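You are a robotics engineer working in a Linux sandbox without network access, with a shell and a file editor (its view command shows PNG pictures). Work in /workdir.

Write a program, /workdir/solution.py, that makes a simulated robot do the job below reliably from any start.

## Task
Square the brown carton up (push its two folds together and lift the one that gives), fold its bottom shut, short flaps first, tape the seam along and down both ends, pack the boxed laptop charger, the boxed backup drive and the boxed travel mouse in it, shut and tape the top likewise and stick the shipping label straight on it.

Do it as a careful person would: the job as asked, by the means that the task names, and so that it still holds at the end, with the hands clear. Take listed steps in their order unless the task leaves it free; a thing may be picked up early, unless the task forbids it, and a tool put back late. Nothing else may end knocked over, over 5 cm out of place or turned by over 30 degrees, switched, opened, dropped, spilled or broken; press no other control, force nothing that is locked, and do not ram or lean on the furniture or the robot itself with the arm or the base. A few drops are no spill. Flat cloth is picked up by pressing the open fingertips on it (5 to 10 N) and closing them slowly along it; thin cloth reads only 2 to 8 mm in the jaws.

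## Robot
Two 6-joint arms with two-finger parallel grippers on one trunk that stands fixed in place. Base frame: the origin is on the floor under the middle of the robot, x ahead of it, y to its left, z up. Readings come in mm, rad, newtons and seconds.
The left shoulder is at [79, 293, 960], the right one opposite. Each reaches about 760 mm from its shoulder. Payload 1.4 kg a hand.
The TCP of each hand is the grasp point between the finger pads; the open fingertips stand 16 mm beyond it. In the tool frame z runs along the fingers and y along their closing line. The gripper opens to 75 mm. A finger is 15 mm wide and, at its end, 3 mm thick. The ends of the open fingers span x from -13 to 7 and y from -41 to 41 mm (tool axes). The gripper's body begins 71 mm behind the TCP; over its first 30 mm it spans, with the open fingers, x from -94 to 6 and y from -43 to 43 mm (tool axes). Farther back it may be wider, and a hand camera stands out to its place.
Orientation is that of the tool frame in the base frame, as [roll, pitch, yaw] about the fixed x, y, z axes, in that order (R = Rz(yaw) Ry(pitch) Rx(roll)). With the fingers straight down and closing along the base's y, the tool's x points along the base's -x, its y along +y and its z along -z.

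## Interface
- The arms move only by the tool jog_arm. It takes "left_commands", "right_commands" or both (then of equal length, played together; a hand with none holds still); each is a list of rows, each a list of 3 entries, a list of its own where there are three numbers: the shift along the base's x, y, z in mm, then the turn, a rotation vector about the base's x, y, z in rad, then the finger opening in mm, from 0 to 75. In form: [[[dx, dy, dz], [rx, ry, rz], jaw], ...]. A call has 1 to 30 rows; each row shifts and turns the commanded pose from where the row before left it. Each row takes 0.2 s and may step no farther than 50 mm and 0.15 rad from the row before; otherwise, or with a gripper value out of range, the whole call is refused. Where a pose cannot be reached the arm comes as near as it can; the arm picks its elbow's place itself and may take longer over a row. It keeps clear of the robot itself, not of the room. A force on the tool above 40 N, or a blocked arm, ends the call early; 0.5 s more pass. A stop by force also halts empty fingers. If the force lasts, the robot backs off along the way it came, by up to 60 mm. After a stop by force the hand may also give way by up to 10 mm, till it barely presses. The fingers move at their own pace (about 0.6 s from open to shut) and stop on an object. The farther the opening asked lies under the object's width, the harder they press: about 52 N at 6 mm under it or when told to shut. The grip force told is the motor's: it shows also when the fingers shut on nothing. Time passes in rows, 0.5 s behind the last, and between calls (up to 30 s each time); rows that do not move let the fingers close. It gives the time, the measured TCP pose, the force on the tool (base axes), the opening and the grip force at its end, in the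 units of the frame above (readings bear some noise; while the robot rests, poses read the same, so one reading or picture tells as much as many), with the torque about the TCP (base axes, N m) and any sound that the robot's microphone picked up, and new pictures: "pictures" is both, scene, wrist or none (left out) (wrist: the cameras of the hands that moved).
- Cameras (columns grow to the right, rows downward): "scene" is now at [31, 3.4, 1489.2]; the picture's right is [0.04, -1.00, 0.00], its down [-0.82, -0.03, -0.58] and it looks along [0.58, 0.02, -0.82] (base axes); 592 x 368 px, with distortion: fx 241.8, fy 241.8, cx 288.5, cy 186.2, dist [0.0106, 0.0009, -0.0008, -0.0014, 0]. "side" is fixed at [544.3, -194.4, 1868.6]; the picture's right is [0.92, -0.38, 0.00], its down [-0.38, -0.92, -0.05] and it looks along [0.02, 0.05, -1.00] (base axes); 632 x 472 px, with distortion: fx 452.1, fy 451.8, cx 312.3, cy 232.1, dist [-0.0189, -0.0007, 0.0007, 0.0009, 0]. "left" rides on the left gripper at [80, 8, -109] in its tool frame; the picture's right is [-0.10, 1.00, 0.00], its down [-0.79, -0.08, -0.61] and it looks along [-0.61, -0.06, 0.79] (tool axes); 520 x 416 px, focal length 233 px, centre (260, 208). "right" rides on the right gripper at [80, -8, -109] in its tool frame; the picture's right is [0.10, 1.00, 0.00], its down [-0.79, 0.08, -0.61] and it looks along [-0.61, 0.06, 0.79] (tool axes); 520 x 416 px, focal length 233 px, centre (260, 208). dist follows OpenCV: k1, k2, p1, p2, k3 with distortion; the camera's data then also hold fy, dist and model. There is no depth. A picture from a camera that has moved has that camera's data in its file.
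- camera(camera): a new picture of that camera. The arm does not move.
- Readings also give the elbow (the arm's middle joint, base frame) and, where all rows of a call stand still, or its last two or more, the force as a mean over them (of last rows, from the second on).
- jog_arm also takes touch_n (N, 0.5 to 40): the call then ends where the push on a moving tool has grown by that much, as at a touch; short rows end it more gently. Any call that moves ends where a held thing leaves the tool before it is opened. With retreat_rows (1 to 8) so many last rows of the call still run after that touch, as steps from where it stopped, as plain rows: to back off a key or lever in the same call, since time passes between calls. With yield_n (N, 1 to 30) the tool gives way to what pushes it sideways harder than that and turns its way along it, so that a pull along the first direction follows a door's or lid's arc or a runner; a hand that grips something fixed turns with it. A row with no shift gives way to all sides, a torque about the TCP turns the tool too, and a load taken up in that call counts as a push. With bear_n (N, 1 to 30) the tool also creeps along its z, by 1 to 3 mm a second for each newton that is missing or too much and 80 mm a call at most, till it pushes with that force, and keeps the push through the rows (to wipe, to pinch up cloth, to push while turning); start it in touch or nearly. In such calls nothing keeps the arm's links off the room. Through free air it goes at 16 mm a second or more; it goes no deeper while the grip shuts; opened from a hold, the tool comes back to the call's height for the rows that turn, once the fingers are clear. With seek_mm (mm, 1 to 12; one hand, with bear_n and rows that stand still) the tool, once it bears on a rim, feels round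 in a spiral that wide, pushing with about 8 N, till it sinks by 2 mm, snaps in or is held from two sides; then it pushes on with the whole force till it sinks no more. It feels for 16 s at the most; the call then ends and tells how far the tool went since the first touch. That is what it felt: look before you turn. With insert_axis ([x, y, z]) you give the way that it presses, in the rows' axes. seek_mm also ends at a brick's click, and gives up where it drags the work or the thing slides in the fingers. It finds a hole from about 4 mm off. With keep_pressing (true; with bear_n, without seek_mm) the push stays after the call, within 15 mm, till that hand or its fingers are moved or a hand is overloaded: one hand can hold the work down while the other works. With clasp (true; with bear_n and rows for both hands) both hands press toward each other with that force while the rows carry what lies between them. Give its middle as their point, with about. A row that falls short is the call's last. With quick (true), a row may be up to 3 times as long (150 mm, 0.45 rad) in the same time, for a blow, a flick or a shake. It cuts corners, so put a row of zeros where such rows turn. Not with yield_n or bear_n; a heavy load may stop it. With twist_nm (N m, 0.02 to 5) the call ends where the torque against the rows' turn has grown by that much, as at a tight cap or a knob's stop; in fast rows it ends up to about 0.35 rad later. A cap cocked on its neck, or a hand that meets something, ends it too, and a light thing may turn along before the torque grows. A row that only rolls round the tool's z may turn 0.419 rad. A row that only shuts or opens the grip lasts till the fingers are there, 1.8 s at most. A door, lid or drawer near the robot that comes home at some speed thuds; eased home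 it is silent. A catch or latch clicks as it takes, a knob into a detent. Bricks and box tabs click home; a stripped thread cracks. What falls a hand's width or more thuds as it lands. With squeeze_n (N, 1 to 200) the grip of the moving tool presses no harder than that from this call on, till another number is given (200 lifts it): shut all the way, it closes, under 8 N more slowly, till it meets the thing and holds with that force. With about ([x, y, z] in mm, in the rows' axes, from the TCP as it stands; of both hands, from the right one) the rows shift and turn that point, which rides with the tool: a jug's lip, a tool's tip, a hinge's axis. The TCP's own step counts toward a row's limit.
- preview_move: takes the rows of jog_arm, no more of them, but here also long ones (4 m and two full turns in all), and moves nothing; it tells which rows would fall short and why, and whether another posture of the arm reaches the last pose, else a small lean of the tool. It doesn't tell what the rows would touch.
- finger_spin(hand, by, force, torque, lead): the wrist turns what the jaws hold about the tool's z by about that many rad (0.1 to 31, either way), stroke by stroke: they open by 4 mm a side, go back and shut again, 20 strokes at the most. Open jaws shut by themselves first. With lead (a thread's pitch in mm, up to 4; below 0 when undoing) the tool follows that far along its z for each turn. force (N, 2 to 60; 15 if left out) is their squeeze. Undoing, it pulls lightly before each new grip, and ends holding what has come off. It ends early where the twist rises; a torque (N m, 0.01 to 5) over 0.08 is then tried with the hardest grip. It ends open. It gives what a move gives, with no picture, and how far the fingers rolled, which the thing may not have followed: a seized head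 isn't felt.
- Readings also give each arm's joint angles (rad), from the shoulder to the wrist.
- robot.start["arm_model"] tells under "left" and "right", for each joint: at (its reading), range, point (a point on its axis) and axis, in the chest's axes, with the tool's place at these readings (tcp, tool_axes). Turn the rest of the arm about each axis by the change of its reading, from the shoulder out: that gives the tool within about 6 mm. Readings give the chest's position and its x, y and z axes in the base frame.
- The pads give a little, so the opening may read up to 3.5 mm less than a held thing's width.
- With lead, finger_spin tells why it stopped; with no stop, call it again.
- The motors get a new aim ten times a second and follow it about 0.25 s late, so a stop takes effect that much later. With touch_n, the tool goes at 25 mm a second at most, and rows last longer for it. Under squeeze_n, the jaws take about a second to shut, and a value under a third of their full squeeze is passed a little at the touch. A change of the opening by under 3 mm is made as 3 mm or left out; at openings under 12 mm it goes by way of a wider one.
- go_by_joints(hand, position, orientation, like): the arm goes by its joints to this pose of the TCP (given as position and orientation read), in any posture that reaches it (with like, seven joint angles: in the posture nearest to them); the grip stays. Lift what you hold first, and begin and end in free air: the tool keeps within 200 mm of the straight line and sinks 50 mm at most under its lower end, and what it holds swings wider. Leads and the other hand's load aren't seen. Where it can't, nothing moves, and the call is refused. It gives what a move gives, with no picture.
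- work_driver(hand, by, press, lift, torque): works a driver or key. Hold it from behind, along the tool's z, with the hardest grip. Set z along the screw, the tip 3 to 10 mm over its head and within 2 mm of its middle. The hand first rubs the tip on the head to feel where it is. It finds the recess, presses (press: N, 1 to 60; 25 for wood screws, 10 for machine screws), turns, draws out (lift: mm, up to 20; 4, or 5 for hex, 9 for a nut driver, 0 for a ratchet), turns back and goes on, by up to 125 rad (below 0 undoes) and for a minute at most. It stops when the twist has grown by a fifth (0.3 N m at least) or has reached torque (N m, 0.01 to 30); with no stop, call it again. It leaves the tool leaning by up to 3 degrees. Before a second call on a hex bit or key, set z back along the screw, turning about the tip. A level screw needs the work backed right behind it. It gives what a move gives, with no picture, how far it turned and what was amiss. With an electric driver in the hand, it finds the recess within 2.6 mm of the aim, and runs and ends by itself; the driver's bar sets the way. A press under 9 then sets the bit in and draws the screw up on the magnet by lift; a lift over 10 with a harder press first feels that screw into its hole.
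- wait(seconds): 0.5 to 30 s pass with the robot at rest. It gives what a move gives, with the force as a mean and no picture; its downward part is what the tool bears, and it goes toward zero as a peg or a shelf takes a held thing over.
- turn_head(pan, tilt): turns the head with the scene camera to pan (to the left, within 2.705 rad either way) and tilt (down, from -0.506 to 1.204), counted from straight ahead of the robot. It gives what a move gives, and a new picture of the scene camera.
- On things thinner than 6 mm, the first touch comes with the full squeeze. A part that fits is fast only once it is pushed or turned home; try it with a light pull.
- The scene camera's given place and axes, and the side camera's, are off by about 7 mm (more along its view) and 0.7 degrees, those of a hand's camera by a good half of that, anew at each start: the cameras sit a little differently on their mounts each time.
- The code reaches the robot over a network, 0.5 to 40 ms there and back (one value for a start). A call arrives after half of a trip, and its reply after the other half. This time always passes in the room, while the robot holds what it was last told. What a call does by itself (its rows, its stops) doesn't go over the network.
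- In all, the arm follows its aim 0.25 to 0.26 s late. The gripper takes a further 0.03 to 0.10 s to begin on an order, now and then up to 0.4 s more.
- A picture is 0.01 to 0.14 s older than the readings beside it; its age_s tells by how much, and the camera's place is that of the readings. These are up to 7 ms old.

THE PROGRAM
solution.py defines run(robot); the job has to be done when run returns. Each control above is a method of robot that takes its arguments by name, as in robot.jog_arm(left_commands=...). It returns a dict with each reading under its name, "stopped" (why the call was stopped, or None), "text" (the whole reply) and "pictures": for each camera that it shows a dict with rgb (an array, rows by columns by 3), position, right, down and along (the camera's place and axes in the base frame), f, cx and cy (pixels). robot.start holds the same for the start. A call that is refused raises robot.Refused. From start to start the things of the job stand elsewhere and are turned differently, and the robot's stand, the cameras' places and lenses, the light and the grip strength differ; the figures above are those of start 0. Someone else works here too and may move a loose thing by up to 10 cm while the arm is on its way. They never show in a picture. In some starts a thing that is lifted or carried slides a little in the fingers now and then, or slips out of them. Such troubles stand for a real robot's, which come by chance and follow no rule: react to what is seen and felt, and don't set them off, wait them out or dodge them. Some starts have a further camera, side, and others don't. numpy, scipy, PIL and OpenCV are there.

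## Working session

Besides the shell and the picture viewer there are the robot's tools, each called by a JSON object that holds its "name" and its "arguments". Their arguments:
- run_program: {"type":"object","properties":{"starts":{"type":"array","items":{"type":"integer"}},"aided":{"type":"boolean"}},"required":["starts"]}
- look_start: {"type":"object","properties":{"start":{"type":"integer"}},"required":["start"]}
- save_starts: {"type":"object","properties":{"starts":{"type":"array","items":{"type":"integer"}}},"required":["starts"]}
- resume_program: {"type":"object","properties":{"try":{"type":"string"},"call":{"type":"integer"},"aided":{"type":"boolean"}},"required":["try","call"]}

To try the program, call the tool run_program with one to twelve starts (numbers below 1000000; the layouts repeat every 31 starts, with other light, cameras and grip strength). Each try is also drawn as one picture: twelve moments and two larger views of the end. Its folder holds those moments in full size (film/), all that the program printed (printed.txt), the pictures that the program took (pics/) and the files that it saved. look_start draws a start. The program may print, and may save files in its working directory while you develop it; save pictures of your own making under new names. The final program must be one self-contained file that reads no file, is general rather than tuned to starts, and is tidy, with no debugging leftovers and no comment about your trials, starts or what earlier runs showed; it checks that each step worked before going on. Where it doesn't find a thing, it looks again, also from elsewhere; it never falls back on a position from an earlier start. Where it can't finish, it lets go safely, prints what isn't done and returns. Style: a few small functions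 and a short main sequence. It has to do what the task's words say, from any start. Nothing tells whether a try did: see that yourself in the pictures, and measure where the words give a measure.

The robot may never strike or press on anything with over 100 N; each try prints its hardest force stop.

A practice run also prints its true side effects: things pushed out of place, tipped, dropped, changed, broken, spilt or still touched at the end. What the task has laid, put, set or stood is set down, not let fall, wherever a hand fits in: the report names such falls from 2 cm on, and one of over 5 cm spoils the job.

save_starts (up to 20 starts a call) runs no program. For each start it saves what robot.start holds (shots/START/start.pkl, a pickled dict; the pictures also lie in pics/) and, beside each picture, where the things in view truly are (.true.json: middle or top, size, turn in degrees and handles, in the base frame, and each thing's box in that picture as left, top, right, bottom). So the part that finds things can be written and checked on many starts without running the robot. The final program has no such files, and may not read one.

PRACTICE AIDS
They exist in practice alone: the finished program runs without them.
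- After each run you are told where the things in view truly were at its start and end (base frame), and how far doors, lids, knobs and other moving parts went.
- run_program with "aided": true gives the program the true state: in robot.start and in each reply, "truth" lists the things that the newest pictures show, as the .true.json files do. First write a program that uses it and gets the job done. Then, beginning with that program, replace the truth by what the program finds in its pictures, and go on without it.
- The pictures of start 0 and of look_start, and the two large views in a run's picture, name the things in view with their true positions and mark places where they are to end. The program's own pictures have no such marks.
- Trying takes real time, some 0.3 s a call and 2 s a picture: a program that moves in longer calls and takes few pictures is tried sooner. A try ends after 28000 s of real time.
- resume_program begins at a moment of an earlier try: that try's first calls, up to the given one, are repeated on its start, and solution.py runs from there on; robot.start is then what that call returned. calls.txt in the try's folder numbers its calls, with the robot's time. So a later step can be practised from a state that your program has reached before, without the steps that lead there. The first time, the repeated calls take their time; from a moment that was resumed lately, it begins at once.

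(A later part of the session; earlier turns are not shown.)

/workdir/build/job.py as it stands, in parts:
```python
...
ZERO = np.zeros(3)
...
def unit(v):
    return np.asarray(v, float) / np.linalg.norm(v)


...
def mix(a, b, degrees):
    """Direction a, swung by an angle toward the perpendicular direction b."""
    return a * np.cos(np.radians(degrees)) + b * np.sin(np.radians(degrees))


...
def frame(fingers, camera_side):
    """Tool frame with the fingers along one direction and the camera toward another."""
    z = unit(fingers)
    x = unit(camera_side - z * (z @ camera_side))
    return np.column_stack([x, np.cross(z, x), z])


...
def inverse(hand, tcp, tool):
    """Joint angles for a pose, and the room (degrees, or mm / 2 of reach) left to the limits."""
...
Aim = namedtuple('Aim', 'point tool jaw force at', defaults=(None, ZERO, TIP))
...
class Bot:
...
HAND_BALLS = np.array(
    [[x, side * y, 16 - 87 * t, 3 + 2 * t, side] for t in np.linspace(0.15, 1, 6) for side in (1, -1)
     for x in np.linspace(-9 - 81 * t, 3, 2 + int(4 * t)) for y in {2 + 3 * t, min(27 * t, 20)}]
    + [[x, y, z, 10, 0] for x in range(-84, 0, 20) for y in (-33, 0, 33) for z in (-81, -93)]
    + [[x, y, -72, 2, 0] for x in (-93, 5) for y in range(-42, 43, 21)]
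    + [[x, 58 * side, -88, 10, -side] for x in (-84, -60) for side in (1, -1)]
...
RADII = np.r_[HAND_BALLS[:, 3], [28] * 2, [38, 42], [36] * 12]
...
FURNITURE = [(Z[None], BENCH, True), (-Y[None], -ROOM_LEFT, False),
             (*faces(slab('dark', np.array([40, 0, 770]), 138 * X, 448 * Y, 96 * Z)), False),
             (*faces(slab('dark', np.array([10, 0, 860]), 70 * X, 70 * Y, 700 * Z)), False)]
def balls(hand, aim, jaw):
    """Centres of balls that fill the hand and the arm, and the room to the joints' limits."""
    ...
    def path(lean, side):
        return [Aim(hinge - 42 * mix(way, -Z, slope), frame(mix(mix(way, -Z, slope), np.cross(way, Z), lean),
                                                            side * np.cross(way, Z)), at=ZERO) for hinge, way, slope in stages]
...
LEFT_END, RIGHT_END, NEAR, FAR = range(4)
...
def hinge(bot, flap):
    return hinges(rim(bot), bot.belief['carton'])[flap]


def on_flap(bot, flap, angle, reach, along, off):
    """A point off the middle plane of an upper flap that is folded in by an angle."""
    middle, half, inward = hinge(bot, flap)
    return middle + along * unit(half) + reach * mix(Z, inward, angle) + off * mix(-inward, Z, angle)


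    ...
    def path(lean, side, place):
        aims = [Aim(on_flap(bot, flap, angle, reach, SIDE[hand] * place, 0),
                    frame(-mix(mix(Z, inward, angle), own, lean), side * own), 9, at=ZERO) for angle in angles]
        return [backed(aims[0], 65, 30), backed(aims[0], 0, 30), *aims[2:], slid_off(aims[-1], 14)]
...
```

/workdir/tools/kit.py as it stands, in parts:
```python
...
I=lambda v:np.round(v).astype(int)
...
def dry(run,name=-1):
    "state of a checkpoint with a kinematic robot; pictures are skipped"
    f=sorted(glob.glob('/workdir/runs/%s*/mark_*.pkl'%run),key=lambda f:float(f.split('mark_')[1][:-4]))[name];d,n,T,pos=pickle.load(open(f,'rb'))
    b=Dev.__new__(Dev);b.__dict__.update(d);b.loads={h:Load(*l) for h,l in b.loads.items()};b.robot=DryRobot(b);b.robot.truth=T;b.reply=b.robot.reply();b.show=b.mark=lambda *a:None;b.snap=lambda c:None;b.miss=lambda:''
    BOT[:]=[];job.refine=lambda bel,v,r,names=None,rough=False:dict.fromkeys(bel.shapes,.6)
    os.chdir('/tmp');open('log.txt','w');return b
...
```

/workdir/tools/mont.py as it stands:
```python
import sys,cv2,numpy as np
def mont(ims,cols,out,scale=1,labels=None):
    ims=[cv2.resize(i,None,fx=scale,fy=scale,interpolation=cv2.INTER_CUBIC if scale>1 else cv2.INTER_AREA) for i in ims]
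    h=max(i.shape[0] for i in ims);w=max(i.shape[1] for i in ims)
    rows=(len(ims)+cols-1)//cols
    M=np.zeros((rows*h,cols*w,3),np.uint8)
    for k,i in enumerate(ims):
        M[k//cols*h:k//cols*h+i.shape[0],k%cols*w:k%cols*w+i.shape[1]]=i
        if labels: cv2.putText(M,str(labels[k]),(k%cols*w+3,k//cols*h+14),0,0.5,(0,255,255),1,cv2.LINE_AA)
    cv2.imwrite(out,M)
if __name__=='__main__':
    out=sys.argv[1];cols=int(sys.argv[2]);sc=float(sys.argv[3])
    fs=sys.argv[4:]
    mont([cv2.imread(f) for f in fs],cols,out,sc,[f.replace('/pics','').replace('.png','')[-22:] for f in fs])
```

```bash
cd /workdir/runs/121_start100/pics && ls *.png | tail -8 | tr '\n' ' '; python3 /workdir/tools/mont.py /tmp/m.png 2 1 $(ls *scene.png | tail -2 | head -1) $(ls *right.png | tail -1); cd /workdir; cat > /tmp/t.py <<'EOF'
import sys; sys.path.insert(0,'/workdir/tools')
from kit import *
b=dry('121_start14',-1)
for lean,place in ((80,85),(70,85)):
 for ang in (58,68,72,76):
  _,half,inward=hinge(b,FAR);own=unit(half)
  for side in (1,-1):
    a=Aim(on_flap(b,FAR,ang,58,place,0),frame(-mix(mix(Z,inward,ang),own,lean),side*own),at=ZERO)
    q,room=inverse('left',a.point,a.tool)
    if room<-5: continue
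    c,_=balls('left',a,3);n=len(HAND_BALLS);D=cdist(c[:n],c[n+4:])-RADII[:n,None]-RADII[n+4:];i,j=np.unravel_index(D.argmin(),D.shape)
    body=[((c@nn.T-o).max(1)-RADII) for nn,o,_ in FURNITURE[2:]]
    print(lean,ang,side,I(np.degrees(q)),'self',I(D.min()),HAND_BALLS[i,:3],j,'body',[(I(g.min()),g.argmin()-n,I(c[g.argmin()])) for g in body])
EOF
python3 /tmp/t.py 2>&1 | sed 's/np.int64//g; s/array//g'
```

```text
524_left.png 529_scene.png 530_right.png 537_scene.png 539_left.png 544_scene.png 545_right.png 546_side.png 80 58 1 [ 56  46 125 -76 105 -57] self 7 [ -44.    0. -166.] 0 body [((13), (3), ([233,  48, 911])), ((60), (12), ([ 152,  166, 1098]))]
80 58 -1 [ 44  55 127 -86  94 122] self 7 [ -44.    0. -166.] 0 body [((45), (6), ([255, 111, 947])), ((75), (12), ([ 191,  173, 1073]))]
80 68 1 [ 57  51 124 -81 107 -67] self 7 [ -44.    0. -166.] 0 body [((7), (3), ([227,  42, 888])), ((48), (12), ([ 154,  154, 1085]))]
80 68 -1 [ 45  57 126 -89  95 112] self 7 [ -44.    0. -166.] 0 body [((40), (6), ([254, 108, 938])), ((76), (12), ([ 192,  169, 1068]))]
80 72 1 [ 58  53 123 -83 108 -71] self 7 [ -44.    0. -166.] 0 body [((5), (3), ([225,  41, 879])), ((44), (12), ([ 156,  150, 1079]))]
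80 72 -1 [ 45  58 126 -90  96 108] self 7 [ -44.    0. -166.] 0 body [((40), (6), ([254, 107, 935])), ((77), (12), ([ 193,  167, 1065]))]
80 76 1 [ 58  55 122 -85 109 -75] self 7 [ -44.    0. -166.] 0 body [((4), (3), ([224,  39, 869])), ((41), (12), ([ 157,  146, 1073]))]
80 76 -1 [ 45  59 125 -92  96 104] self 7 [ -44.    0. -166.] 0 body [((40), (6), ([254, 106, 931])), ((78), (12), ([ 194,  166, 1063]))]
70 58 1 [ 58  43 121 -63 116 -54] self 7 [ -44.    0. -166.] 0 body [((24), (3), ([230,  23, 932])), ((49), (10), ([ 165,  129, 1152]))]
70 68 1 [ 60  49 120 -70 120 -65] self 7 [ -44.    0. -166.] 0 body [((3), (3), ([223,  17, 904])), ((47), (12), ([ 145,  153, 1089]))]
70 68 -1 [ 49  53 127 -83 109 113] self 7 [ -44.    0. -166.] 0 body [((29), (5), ([243,  89, 913])), ((61), (12), ([ 177,  165, 1078]))]
70 72 1 [ 61  52 119 -73 121 -69] self 7 [ -44.    0. -166.] 0 body [((0), (3), ([220,  15, 892])), ((41), (12), ([ 146,  147, 1083]))]
70 72 -1 [ 49  55 127 -85 110 109] self 7 [ -44.    0. -166.] 0 body [((28), (3), ([248,  81, 866])), ((62), (12), ([ 178,  162, 1074]))]
70 76 1 [ 61  54 118 -77 122 -74] self 7 [ -44.    0. -166.] 0 body [((-2), (3), ([218,  13, 879])), ((36), (12), ([ 147,  142, 1075]))]
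70 76 -1 [ 50  56 126 -88 110 105] self 7 [ -44.    0. -166.] 0 body [((27), (3), ([247,  80, 859])), ((64), (12), ([ 180,  159, 1070]))]
```

View /tmp/m.png

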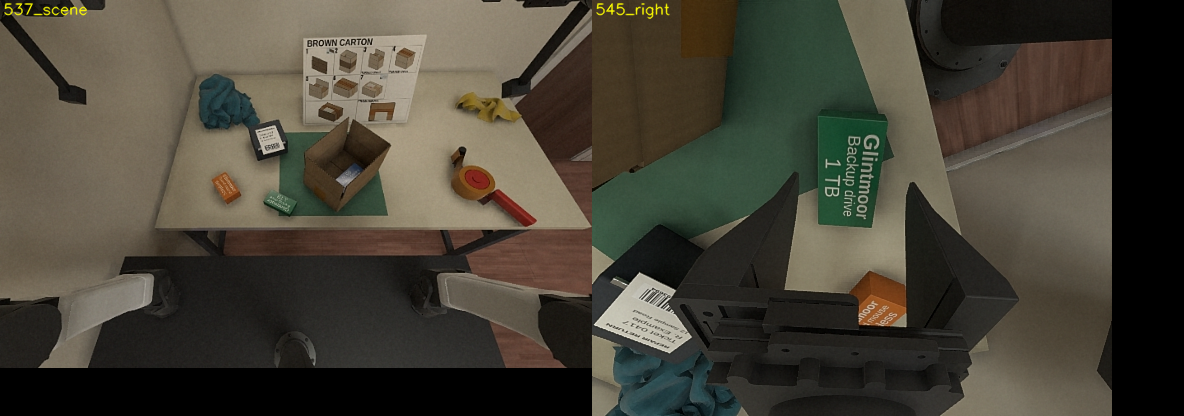

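```bash
cd /workdir && wc -l src/*.py && cat src/64_flaps.py
```

```text
  152 src/10_base.py
  337 src/20_sight.py
   84 src/30_things.py
  183 src/40_arms.py
  153 src/45_plan.py
  184 src/50_survey.py
   67 src/60_gun.py
   79 src/61_slide.py
  156 src/62_square.py
  254 src/64_flaps.py
  138 src/66_tape.py
   69 src/68_turn.py
  109 src/70_pack.py
   97 src/72_label.py
   29 src/90_main.py
 2091 total


# ---------------------------------------------------------------- folding flaps

LEFT_END, RIGHT_END, NEAR, FAR = range(4)
CREASING = (14, 27, 40, 58, 76, 60, 46)
LEANS = {'left': (70, 80, 60, 50, 40, 30, 20, 10, 0), 'right': (-25, -15, -35, -5)}


def rim(bot):
    return bot.belief.shapes['carton'].args[0]


def hinge(bot, flap):
    return hinges(rim(bot), bot.belief['carton'])[flap]


def on_flap(bot, flap, angle, reach, along, off):
    """A point off the middle plane of an upper flap that is folded in by an angle."""
    middle, half, inward = hinge(bot, flap)
    return middle + along * unit(half) + reach * mix(Z, inward, angle) + off * mix(-inward, Z, angle)


def scene_with(bot, angles, touched=(), held=None):
    """The obstacles as they are once some flaps stand at other angles, without a flap that is held."""
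    pose = bot.belief['carton']
    pose[4 + np.array(list(angles), int)] = list(angles.values())
    return obstacles(bot, ['carton']) + [(*faces(solid), k // 2 in touched)
                                         for k, solid in enumerate(box_shape(rim(bot), pose)) if (k - 1) / 2 != held]


def believe_flaps(bot, angles):
    for flap, angle in angles.items():
        bot.belief.mean[bot.belief.slots['carton'][4 + flap]] = angle


def wall_pose(bot, flap):
    middle, half, _ = hinge(bot, flap)
    return [*middle[:2], heading_of(half)]


def carried(aim, start, goal):
    """An aim that rides with a thing from one pose on the bench to another."""
    spin = turn(Z, goal[2] - start[2])
    return aim._replace(point=on_bench(goal) + spin @ (aim.point - on_bench(start)), tool=spin @ aim.tool)


def believe_near_wall(bot, wall, skew):
    middle = on_bench(wall) + (SHORT + BOARD) / 2 * level(wall[2] - 90 + skew)
    bot.belief.mean[bot.belief.slots['carton'][:4]] = *middle[:2], wall[2], skew


def pinch_flap(bot, hand, flap, angles=(), reach=58, shared=2, others={}):
    """Pinch a long flap at the hand's own end and bear down; gives aims that swing it through some angles.

    The other hand stays where it is for the first few of the steps. It is then away, and other
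    flaps may be at other angles.
    """
    _, half, inward = hinge(bot, flap)
    own, now = SIDE[hand] * unit(half), bot.belief['carton'][4 + flap]
    angles = [now, now, *angles]

    def path(lean, side, place):
        aims = [Aim(on_flap(bot, flap, angle, reach, SIDE[hand] * place, 0),
                    frame(-mix(mix(Z, inward, angle), own, lean), side * own), 9, at=ZERO) for angle in angles]
        return [backed(aims[0], 65, 30), backed(aims[0], 0, 30), *aims[2:], slid_off(aims[-1], 14)]
    first, then = (scene_with(bot, changes, [flap, LEFT_END, RIGHT_END], flap) for changes in ({}, others))
    aims = choose(bot, hand, (path(lean, side, place) for place in (85, 75, 65, 55) for lean in LEANS[hand]
                              for side in (1, -1)), [first] * shared + [then] * len(angles),
                  [bot.where(other_hand(hand))] * shared + [None] * len(angles), 14)
    aims = approach(bot, hand, flap, aims)
    bot.move(12, **{hand: aims[:2]})
    if not 0.7 < bot.grip(hand, 0) < 8:
        raise Trouble('the flap is not in the fingers')
    bot.move(**{hand: bot.shifted(hand, force=-3 * Z)})
    return [aim._replace(jaw=None, force=-3 * Z) for aim in aims[2:-1]]


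def slid_off(aim, jaw=None):
    """The fingertips drawn back along the fingers; a hand that lies low raises its wrist meanwhile."""
    fingers = aim.tool[:, 2]
    return Aim(tcp_of(aim) + aim.tool @ TIP - 55 * fingers,
               turn(unit(np.cross(Z, fingers)), 20 * (fingers[2] > -0.4)) @ aim.tool, jaw)


def withdraw(bot, hand, jaw=None):
    """Ease off, open the jaws if told or else lift them, and draw the hand back."""
    lift = (0 if jaw else 15) * Z
    bot.move(8, hold=3 if jaw else 1, **{hand: bot.shifted(hand, lift, force=ZERO, jaw=jaw)})
    bot.move(15, **{hand: slid_off(bot.shifted(hand, lift))})


def flap_path(bot, hand, flap, angles, ways, tools, jaw=0, others={}, beside=(), rising=0, push=3):
    """Aims that swing a flap through some angles with a fingertip, by the clearest of the tools and ways.

    A way is the reach from the hinge and the place along it, for all angles or for each. With open
    jaws the flap stands between the fingers, and the outer finger pushes it. The last aim also has
    to suit the angles of other flaps, and later aims of the other hand, if these are given. The fingers
    get steeper by rising as the flap goes down.
    """
    inward, now = hinge(bot, flap)[2], bot.belief['carton'][4 + flap]
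    steps = [(now, 0, 30, 45 if jaw else 10), (now, 0, 25, 0), (now, 0, 4, 0)]
    steps += [(angle, k, 2, 0) for k, angle in enumerate(angles)]

    def path(tool, way):
        tip = TIP - jaw / 2 * Y * np.sign(inward @ tool[:, 1])
        reach, place, _ = np.broadcast_arrays(*way, angles)
        upright = unit(np.cross(Z, tool[:, 2]))
        return [Aim(on_flap(bot, flap, angle, reach[k], place[k], off) + lift * Z,
                    turn(upright, rising * np.clip(angle / 70, 0, 1)) @ tool, jaw,
                    push * (off == 2) * mix(inward, -Z, angle), tip) for angle, k, off, lift in steps]
    scenes = [scene_with(bot, {flap: step[0]}, [flap]) for step in steps[:-1]]
    scenes.append(scene_with(bot, {flap: angles[-1], **others}, range(max(flap, RIGHT_END) + 1 + (flap == NEAR))))
    paths = (aims + aims[-1:] * len(beside) for tool in tools for way in ways for aims in [path(tool, way)])
    return choose(bot, hand, paths, scenes + scenes[-1:] * len(beside),
                  [bot.where(other_hand(hand))] * len(steps) + list(beside), 20)[:len(steps)]


def approach(bot, hand, flap, aims):
    """Go to the first of some aims at a flap and look at the carton; gives the aims as they should then be."""
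    go(bot, hand, aims[0])
    before = wall_pose(bot, flap)
    check_carton(bot)
    return [carried(aim, before, wall_pose(bot, flap)) for aim in aims]


def check_carton(bot):
    glance(bot, CAMERAS, 'carton', [7, 7, 3, 2, 5, 5, 3, 3], (26, 18, 12, 7, 4))


def press_flap(bot, hand, flap, angles, *plan, **options):
    """Swing a flap down with a fingertip; if the tip is held up on the way, draw back and begin anew."""
    for _ in range(3):
        aims = approach(bot, hand, flap, flap_path(bot, hand, flap, angles, *plan, **options))
        bot.move(10, **{hand: aims[:3]})
        miss = bot.follow(hand, aims[3:])
        bot.show(hand)
        if np.hypot(*miss[:2]) < 14 and miss[2] < 22:
            return believe_flaps(bot, {flap: angles[-1]})
        bot.note('RETRY press', flap, miss)
        withdraw(bot, hand)
        believe_flaps(bot, {flap: 33})
    raise Trouble('a flap does not go down')


def straddling(closing, slopes, twists=(0,)):
    """Tool frames whose jaws close along a level direction."""
    ahead = np.cross(closing, Z)
    return [frame(fingers, side * np.cross(turn(Z, twist) @ closing, fingers)) for twist in twists for slope in slopes
            for fingers in [turn(Z, twist) @ mix(ahead, -Z, slope)] for side in (1, -1)]


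def draw_to(bot, place):
    """Draw the carton to its place by the near flap, bend that flap clear of the short ones, and keep hold."""
    go(bot, 'right', REST)
    aims = pinch_flap(bot, 'left', NEAR, (0, -12, -20, -8), 65, 3)
    wall = [*(on_bench(place) + (SHORT + BOARD) / 2 * level(place[2] + 90))[:2], place[2]]
    aims = [carried(aim, wall_pose(bot, NEAR), wall) for aim in aims]
    bot.move(6, 0.04, left=[bot.shifted('left', force=ZERO), aims[0]._replace(force=ZERO)])
    bot.move(8, left=aims[1:])
    believe_flaps(bot, {NEAR: -7})
    believe_near_wall(bot, wall, bot.belief['carton'][3])
    check_carton(bot)


def shut_short_flaps(bot):
    """Fold the short flaps, each while the other hand holds the near flap; the right hand ends on both."""
    draw_to(bot, work_place(bot))
    believe_near_wall(bot, wall_pose(bot, NEAR), 0)
    heading = bot.belief['carton'][2]
    swing, beside_near = (22, 45, 70, 90), [((62, 60, 55, 50), (-57, -57, -55, -50))]
    aims = flap_path(bot, 'right', RIGHT_END, swing, beside_near,
                     [reaching(heading - off, slope, roll) for slope in (60, 55, 65, 50) for off in range(20, 111, 10)
                      for roll in range(-90, 91, 15)], rising=12)
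    go(bot, 'right', aims[0])
    bot.move(10, right=aims[1:])
    bot.show('right')
    bot.move(15, right=aims[0]._replace(point=aims[-1].point + 70 * Z - 50 * level(heading)))
    withdraw(bot, 'left', 30)
    go(bot, 'left', REST)
    believe_flaps(bot, {NEAR: -2, RIGHT_END: 42})
    bot.show('free')
    bot.move(right=pinch_flap(bot, 'right', NEAR, (-7,))[0]._replace(force=-8 * Z))
    believe_flaps(bot, {NEAR: -6})
    press_flap(bot, 'left', LEFT_END, swing, [((62, 60, 55, 45), (-45, -45, -40, -35))],
               [reaching(heading - off, slope, roll) for slope in (40, 45, 50) for off in (190, 200, 180, 210)
                for roll in (-90, 90, -60, 60)], push=4)
    withdraw(bot, 'right', 30)
    believe_flaps(bot, {NEAR: -2, RIGHT_END: 40})
    press_flap(bot, 'right', RIGHT_END, (52, 65, 78, 92), [((64, 66, 68, 68), s) for s in (-25, -30, -20, -15, -10)],
               straddling(level(heading), (70, 75, 65, 80, 85)), 75, {FAR: 40})
    withdraw(bot, 'left')
    bot.show('covered')


def set_crease(bot, flap, aims):
    """Hold a pinched long flap right in till its crease has set, and let it go half folded."""
    bot.move(6, 0.04, hold=35, left=aims[0])
    bot.show('held')
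    bot.move(10, left=aims[1:])
    believe_flaps(bot, {flap: 38})
    withdraw(bot, 'left', 30)
    bot.show('creased')


def crease_far_flap(bot):
    """Fold the far flap over the short ones and draw the carton to its place by it; half folded, it keeps them down."""
    aims, place = pinch_flap(bot, 'left', FAR, CREASING, shared=5), work_place(bot)
    bot.move(10, left=aims[:3])
    withdraw(bot, 'right')
    go(bot, 'right', REST)
    bot.move(10, left=aims[3:5])
    set_crease(bot, FAR, [carried(aim, bot.belief['carton'], place) for aim in aims[4:]])
    bot.belief.mean[bot.belief.slots['carton'][:3]] = place
    believe_flaps(bot, {LEFT_END: 85, RIGHT_END: 85})


def crease_near_flap(bot):
    aims = pinch_flap(bot, 'left', NEAR, CREASING)
    bot.move(10, left=aims[:5])
    set_crease(bot, NEAR, aims[4:])


def press_long_flaps(bot):
    """Press both half-folded long flaps down at once, with a fingertip on each."""
    angles = (45, 56, 68, 80, 90)

    def path(tool):
        edges = [on_flap(bot, flap, bot.belief['carton'][4 + flap], FLAP, 50, 0) for flap in (NEAR, FAR)]
        aims = [Aim(np.mean(edges, 0) + up * Z, tool, 75) for up in (50, 14, -8)]
        for angle in angles:
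            near, far = (on_flap(bot, flap, angle, 55, 50, 2) for flap in (NEAR, FAR))
            aims.append(Aim((near + far) / 2, tool, min(75, np.linalg.norm(near - far)), (45 - angle) / 3.5 * Z))
        return aims
    tools = straddling(level(bot.belief['carton'][2] - 90), (50, 40, 60, 30), (0, 10, 20, -10))
    scenes = [scene_with(bot, {NEAR: angle, FAR: angle}, range(4)) for angle in (40, 40, 40, *angles)]
    hover = choose(bot, 'left', map(path, tools), scenes, enough=12)[0]
    go(bot, 'left', hover)
    check_carton(bot)
    aims = path(hover.tool)
    lead = bot.arrive('left', aims[1])
    bot.move(10, hold=0, left=aims[2]._replace(point=aims[2].point + lead))
    miss = bot.follow('left', aims[3:])
    bot.note('pressed', miss)
    if np.linalg.norm(miss) > 18:
        raise Trouble('the long flaps do not go down')
    believe_flaps(bot, dict.fromkeys(range(4), 90))


def shut_long_flaps(bot):
    """Crease each long flap, then press both down; the left hand ends on them."""
    crease_far_flap(bot)
    crease_near_flap(bot)
    press_long_flaps(bot)
```

```bash
cd /workdir && cat src/40_arms.py src/45_plan.py
```

```text
# ---------------------------------------------------------------- moving the arms

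Aim = namedtuple('Aim', 'point tool jaw force at', defaults=(None, ZERO, TIP))
Aim.__doc__ = 'The tool point at goes to point and exerts force there; jaw None leaves the grip.'
Load = namedtuple('Load', 'weight middle bulk', defaults=(0.0, ZERO, ZERO[None]))
Load.__doc__ = 'What a hand holds: its weight, its middle and points that outline it, in the tool frame.'
GIVE, GENTLY = np.r_[[0.28] * 3, [0.03] * 3], {'touch_n': 14}
REST = np.array([0.0, -0.3, 1.35, 0.55, 1.57, 0.0])


def tcp_of(aim):
    return aim.point - aim.tool @ aim.at


def aim_of(hand, joints):
    points, tool, _ = forward(hand, joints)
    return Aim(points[-1] + tool @ TIP, tool)


def backed(aim, distance, jaw=None):
    return aim._replace(point=aim.point - distance * aim.tool[:, 2], jaw=jaw)


def between(a, b, share):
    start = tcp_of(a) + a.tool @ b.at
    return Aim(start + share * (b.point - start), rot(share * rotvec(b.tool @ a.tool.T)) @ a.tool,
               b.jaw, a.force + share * (b.force - a.force), b.at)


class Bot:
    """The robot, with its arms' errors taken out as far as the pictures have shown them."""

    def __init__(self, robot):
        self.robot, self.reply, self.belief = robot, robot.start, Belief()
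        self.belief.set('scene', 0, HEAD_SIGMA)
        self.mounts, self.sent, self.aims, self.bench_colours = {}, {}, {}, {}
        self.jaws, self.heard, self.homes, self.edge = dict.fromkeys(HANDS, 75.0), [], {}, None
        self.loads = dict.fromkeys(HANDS, Load())
        for hand in HANDS:
            self.belief.set(hand, 0, ARM_SIGMA)
            self.take_up(hand)
            self.aims[hand] = self.where(hand)
            (tcp, tool), (eye, axes) = self.sent[hand], camera_pose(robot.start['pictures'][hand])
            self.mounts[hand] = tool.T @ (eye - tcp), tool.T @ axes

    def take_up(self, hand):
        """Note that the hand's commanded pose is now the measured one."""
        self.sent[hand] = (np.array(self.reply[hand + '_position'], float),
                           Rotation.from_euler('xyz', self.reply[hand + '_orientation']).as_matrix())

    def anchor(self, hand):
        """Command the hand's present goal anew as an absolute pose; it has to be in free air."""
        tcp, tool = self.sent[hand]
        with suppress(self.robot.Refused):
            self.reply = self.robot.go_by_joints(
                hand=hand, position=tcp.tolist(), orientation=Rotation.from_matrix(tool).as_euler('xyz').tolist(),
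                like=list(self.reply[hand + '_joint angles']))

    def readings(self, hand):
        return np.delete(self.reply[hand + '_joint angles'], 2)

    def joints(self, hand):
        """The joint readings, less what the links give under load."""
        return self.readings(hand) - GIVE * (inverse(hand, *self.sent[hand])[0] - self.readings(hand))

    def where(self, hand, at=TIP):
        points, tool, _ = true_arm(hand, self.joints(hand), self.belief[hand])
        return Aim(points[-1] + tool @ at, tool, at=at)

    def gap(self, hand):
        return self.reply[hand + '_finger_gap']

    def force(self, hand):
        return np.array(self.reply.get(hand + '_mean force', self.reply[hand + '_contact_force']))

    def shifted(self, hand, shift=ZERO, **changes):
        return self.aims[hand]._replace(point=self.aims[hand].point + shift, **{'jaw': None, **changes})

    def command(self, hand, aim):
        """The joint command that brings the true tool to the aim, bearing its force and load."""
        errors = self.belief[hand]
        joints = inverse(hand, tcp_of(aim) - errors[6:9], aim.tool)[0]
        points, _, axes = forward(hand, joints)
        weight, middle, _ = self.loads[hand]
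        moments = (np.cross(aim.point - points[:6], aim.force)
                   + np.cross(tcp_of(aim) + aim.tool @ middle - points[:6], weight * Z))
        bearing = (1 + GIVE) * (axes * moments).sum(1) / STIFFNESS
        return joints - errors[:6] - droop(hand, joints) + bearing

    def move(self, speed=25, swing=0.11, hold=1, options={}, **paths):
        """Move the named hands in step, on straight lines through an aim or a list of aims."""
        paths = {hand: path if isinstance(path, list) else [path] for hand, path in paths.items()}
        stages = []
        for goals in zip(*paths.values()):
            legs = [(hand, self.aims[hand], goal) for hand, goal in zip(paths, goals)]
            count = int(max(max(np.linalg.norm(b.point - between(a, b, 0).point) / speed,
                                np.linalg.norm(rotvec(b.tool @ a.tool.T)) / swing,
                                np.linalg.norm(b.force - a.force) / 4) for _, a, b in legs) + 0.999) or 1
            stages += [{hand: (self.command(hand, between(a, b, (k + 1) / count)), b.jaw) for hand, a, b in legs}
                       for k in range(count)]
            self.aims.update(zip(paths, goals))
        self.play(stages, hold, **options)

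    def arrive(self, hand, aim, speed=10):
        """Move to an aim, and lead the command on by what the joints' friction has left; gives that lead."""
        self.move(speed, options=GENTLY, **{hand: aim})
        lead = np.clip(0.8 * (aim.point - self.where(hand, aim.at).point), -8, 8)
        if np.linalg.norm(lead) > 2:
            self.move(options=GENTLY, **{hand: self.shifted(hand, lead)})
        return lead

    def follow(self, hand, aims):
        """Push through some aims, leading the command on where the hand lags sideways; gives its last miss."""
        lead = ZERO
        for aim in aims:
            self.move(10, **{hand: aim._replace(point=aim.point + lead)})
            miss = self.where(hand, aim.at).point - aim.point
            lead = np.clip(lead - 0.6 * miss * [1, 1, 0], -12, 12)
        return miss

    def travel(self, hold=1, **goals):
        """Move the named hands through free air by their joints, to aims or joint angles."""
        legs = {}
        for hand, goal in goals.items():
            goal = goal if isinstance(goal, Aim) else aim_of(hand, goal)
            legs[hand] = inverse(hand, *self.sent[hand])[0], self.command(hand, goal), goal.jaw
            self.aims[hand] = goal
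        count = int(max(abs(b - a) @ [9, 6, 6, 5, 5, 4] for a, b, _ in legs.values()) * 0.8) + 2
        shares = (1 - np.cos(np.pi * np.arange(1, count + 1) / count)) / 4 + np.arange(1, count + 1) / count / 2
        self.play([{hand: (a + share * (b - a), jaw) for hand, (a, b, jaw) in legs.items()} for share in shares], hold)

    def grip(self, hand, jaw, squeeze=200):
        self.move(hold=3 if squeeze == 200 else 7, options={'squeeze_n': squeeze}, **{hand: self.shifted(hand, jaw=jaw)})
        return self.gap(hand)

    def rows_to(self, stage):
        """The rows that lead each hand on to a joint command and an opening."""
        changes = {}
        for hand, (joints, jaw) in stage.items():
            points, tool, _ = forward(hand, np.clip(joints, JOINT_MIN + [0, 0, 0.15, 0, 0, 0] + 0.005, JOINT_MAX - 0.005))
            changes[hand] = points[-1] - self.sent[hand][0], rotvec(tool @ self.sent[hand][1].T)
            self.sent[hand] = points[-1], tool
            self.jaws[hand] = self.jaws[hand] if jaw is None else float(jaw)
        parts = int(max(max(np.linalg.norm(shift) / 49, np.linalg.norm(spin) / 0.147)
                        for shift, spin in changes.values())) + 1
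        return [{hand: [(shift / parts).tolist(), (spin / parts).tolist(), self.jaws[hand]]
                 for hand, (shift, spin) in changes.items()}] * parts

    def play(self, stages, hold, **options):
        """Send stages of joint commands; a call that is cut short is a trouble, unless open jaws only lost touch."""
        rows = [(k, row) for k, stage in enumerate(stages + stages[-1:] * hold) for row in self.rows_to(stage)]
        for first in range(0, len(rows), 30):
            commands = {hand + '_commands': [row[hand] for _, row in rows[first:first + 30]] for hand in stages[0]}
            self.reply = self.robot.jog_arm(pictures='none', **options, **commands)
            self.heard += re.findall(r'\w+', ' '.join(re.findall(r'heard: (.*)', self.reply['text'])))
            stop = self.reply['stopped'] or 'a pose is out of reach' * ('out of reach' in self.reply['text'])
            if stop:
                halted = HANDS if self.reply['stopped'] else stages[0]
                for hand in halted:
                    self.take_up(hand)
                lost = re.search(r'row (\d+) \((\w+) hand\): the held thing left', stop)
                if lost and self.jaws[lost[2]] > 0:
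                    self.note('harmless', stop)
                    kept = {hand: (self.command(hand, self.aims[hand]), None) for hand in halted}
                    done = min(rows[first + int(lost[1]) - 1][0], len(stages) - 1)
                    return self.play([kept | stage for stage in stages[done:]], hold, **options)
                self.aims |= {hand: self.where(hand) for hand in halted}
                raise Trouble(stop)

    def snap(self, camera):
        picture = self.robot.camera(camera=camera)['pictures'][camera]
        if camera == 'scene':
            view = View(camera, picture)
        else:
            view = View(camera, picture, self.joints(camera), self.mounts[camera])
        view.place(self.belief)
        for hand in set(HANDS) - {camera}:
            view.hide(balls(hand, self.where(hand), self.gap(hand))[0], RADII)
        if camera in self.bench_colours:
            view.classify(self.bench_colours[camera])
        return view


# ---------------------------------------------------------------- keeping clear

HAND_BALLS = np.array(
    [[x, side * y, 16 - 87 * t, 3 + 2 * t, side] for t in np.linspace(0.15, 1, 6) for side in (1, -1)
     for x in np.linspace(-9 - 81 * t, 3, 2 + int(4 * t)) for y in {2 + 3 * t, min(27 * t, 20)}]
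    + [[x, y, z, 10, 0] for x in range(-84, 0, 20) for y in (-33, 0, 33) for z in (-81, -93)]
    + [[x, y, -72, 2, 0] for x in (-93, 5) for y in range(-42, 43, 21)]
    + [[x, 58 * side, -88, 10, -side] for x in (-84, -60) for side in (1, -1)]
    + [[-44, 0, z, 31, 0] for z in (-115, -140, -166)]
    + [[x, 0, -126, 6, 0] for x in range(0, 61, 15)] + [[86, 0, -124, 17, 0]], float)
RADII = np.r_[HAND_BALLS[:, 3], [28] * 2, [38, 42], [36] * 12]
BERTHS = np.r_[np.maximum(HAND_BALLS[:, 3] + 4, 1.65 * HAND_BALLS[:, 3] - 1), 36, 36, 50, 46, 46, 46, 50, 56, 70, 90, 112,
               112, 90, 80, 80, 80]
FROM_TIP = np.r_[np.clip((TIP[2] - HAND_BALLS[:, 2]) / 100, 0.15, 1), [1] * 16]
FURNITURE = [(Z[None], BENCH, True), (-Y[None], -ROOM_LEFT, False),
             (*faces(slab('dark', np.array([40, 0, 770]), 138 * X, 448 * Y, 96 * Z)), False),
             (*faces(slab('dark', np.array([10, 0, 860]), 70 * X, 70 * Y, 700 * Z)), False)]


def balls(hand, aim, jaw):
    """Centres of balls that fill the hand and the arm, and the room to the joints' limits."""
    joints, room = inverse(hand, tcp_of(aim), aim.tool)
    points, _, axes = forward(hand, joints)
    local = HAND_BALLS[:, :3] + HAND_BALLS[:, 4:] * jaw / 2 * Y
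    motor = points[4] + 0.19 * (points[3] - points[4]) + np.outer([52, 76], SIDE[hand] * axes[4])
    return np.vstack([tcp_of(aim) + local @ aim.tool.T, motor, np.linspace(points[4], points[3], 2),
                      np.linspace(points[3], points[2], 7), np.linspace(points[2], points[1], 5)]), room


def obstacles(bot, ignore=(), touched=()):
    """The faces of the things' solids, and whether the fingertips are meant to touch them."""
    return [(*faces(solid), name in touched) for name in bot.belief.shapes if name not in ('mat', *ignore)
            for solid in bot.belief.solids(name)]


def gap_round(centres, walls, other):
    """The least clearance of an arm's balls from obstacles and from the other arm's balls."""
    gaps = []
    for normals, offsets, touched in walls + FURNITURE:
        gap = (centres @ normals.T - offsets).max(1) - RADII
        gaps.append((gap + 2) / FROM_TIP if touched else gap)
    if other is not None:
        gaps.append((cdist(centres, other[0]) - BERTHS).min(1) - BERTHS)
    return np.min(gaps)


def ease(hand, aim, jaw, walls, other=None):
    """How freely the hand stands there: the least of its clearance (mm) and its joints' room."""
    centres, room = balls(hand, aim, jaw)
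    return min(2 * room, gap_round(centres, walls, other))


def clearance(points, walls):
    return min((points @ normals.T - offsets).max(1).min() for normals, offsets, _ in walls)


def other_hand(hand):
    return HANDS[hand == 'left']


def best_of(options, scores, enough=np.inf):
    """The option whose least score is the highest, or the first that has enough; and that score."""
    best, highest = None, -np.inf
    for option in options:
        least = enough
        for score in scores(option):
            least = min(least, score)
            if least <= highest:
                break
        else:
            best, highest = option, least
        if highest >= enough:
            break
    return best, highest


def choose(bot, hand, plans, scenes, beside=(None,), enough=25, needed=-8):
    """The plan (a list of aims) whose tightest aim is the easiest; earlier plans win ties.

    scenes are the obstacles, and beside the other hand's aims, at each step of a plan.
    """
    mate = other_hand(hand)
    others = [aim and balls(mate, aim, bot.jaws[mate] if aim.jaw is None else aim.jaw) for aim in beside]

    def eases(plan):
        jaw = bot.jaws[hand]
        yield from (2 * inverse(hand, tcp_of(aim), aim.tool)[1] for aim in plan)
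        for aim, walls, other in zip(plan, cycle(scenes), cycle(others)):
            jaw = jaw if aim.jaw is None else aim.jaw
            yield ease(hand, aim, jaw, walls, other)
    best, least = best_of(plans, eases, enough)
    bot.note('ease', hand, round(least), describe(best[0].tool))
    if least < needed:
        raise Trouble(f'the {hand} hand finds no room')
    return best


TOOLS = [reaching(heading, slope, roll) for slope in (60, 70, 50, 80, 40, 30, 20)
         for heading in range(-140, 141, 20) for roll in range(-180, 180, 30)]


def ways_between(hand, start, end):
    """Lists of joint angles to pass between two postures, the shortest first."""
    def above(joints):
        points, tool, _ = forward(hand, joints)
        lifted = [inverse(hand, points[-1] + up * Z - back * tool[:, 2], tool)[0]
                  for up, back in ((80, 0), (50, 60), (150, 30), (0, 60))]
        return [[], *([np.clip(q, JOINT_MIN + 0.05, JOINT_MAX - 0.05)] for q in lifted)]
    middles = [[], [(start + end) / 2 + [0, -0.3, -0.1, 0.2, 0, 0]], [(start + end) / 4 + REST / 2], [REST],
               [np.r_[q[0], REST[1:3], q[3:]] for q in (start, end)]]
    return sorted((a + b + c for a, b, c in product(above(start), middles, above(end))), key=len)


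def go(bot, hand, goal):
    """Travel through free air to an aim or to joint angles, by the simplest way that is clear."""
    goal = goal if isinstance(goal, Aim) else aim_of(hand, goal)
    start, end = bot.joints(hand), inverse(hand, tcp_of(goal), goal.tool)[0]
    walls, mate, jaw = obstacles(bot), other_hand(hand), bot.jaws[hand] if goal.jaw is None else goal.jaw
    other = balls(mate, bot.where(mate), bot.jaws[mate])

    def free(joints):
        aim = aim_of(hand, joints)
        return min(gap_round(balls(hand, aim, jaw)[0], walls, other),
                   clearance(tcp_of(aim) + bot.loads[hand].bulk @ aim.tool.T, walls + FURNITURE))
    ends = [(joints, free(joints)) for joints in (start, end)]

    @cache
    def spare(a, b):
        stops = np.linspace(a, b, int(abs(np.subtract(a, b)) @ JOINT_SWEEP / 25) + 3)[1:]
        return min(free(q) - min(20, *(gap + abs(q - there) @ JOINT_SWEEP / 12 for there, gap in ends)) for q in stops)

    def spares(way):
        stops = [tuple(q) for q in (start, *way, end)]
        return map(spare, stops, stops[1:])
    best, least = best_of(ways_between(hand, start, end), spares, -2)
    if least < -2: bot.note('way', hand, len(best), round(least), [round(gap) for _, gap in ends])  # DEV
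    for joints in best:
        bot.travel(hold=0, **{hand: joints})
    bot.travel(**{hand: goal})
    if np.linalg.norm(bot.where(hand, goal.at).point - goal.point) > 14:
        bot.note('ANCHOR', hand, bot.where(hand, goal.at).point - goal.point)
        bot.anchor(hand)


def pointing_at(hand, target, distance):
    """Aims from which the hand's camera has the target in the free half of its picture."""
    straight = heading_of(target - shoulder(hand))
    for slope in (55, 45, 65, 35):
        for heading in straight - SIDE[hand] * np.array([25, 10, 40, -5]):
            tool = reaching(heading, slope)
            yield [Aim(target - tool @ [10, 0, distance], tool, 75)]
```

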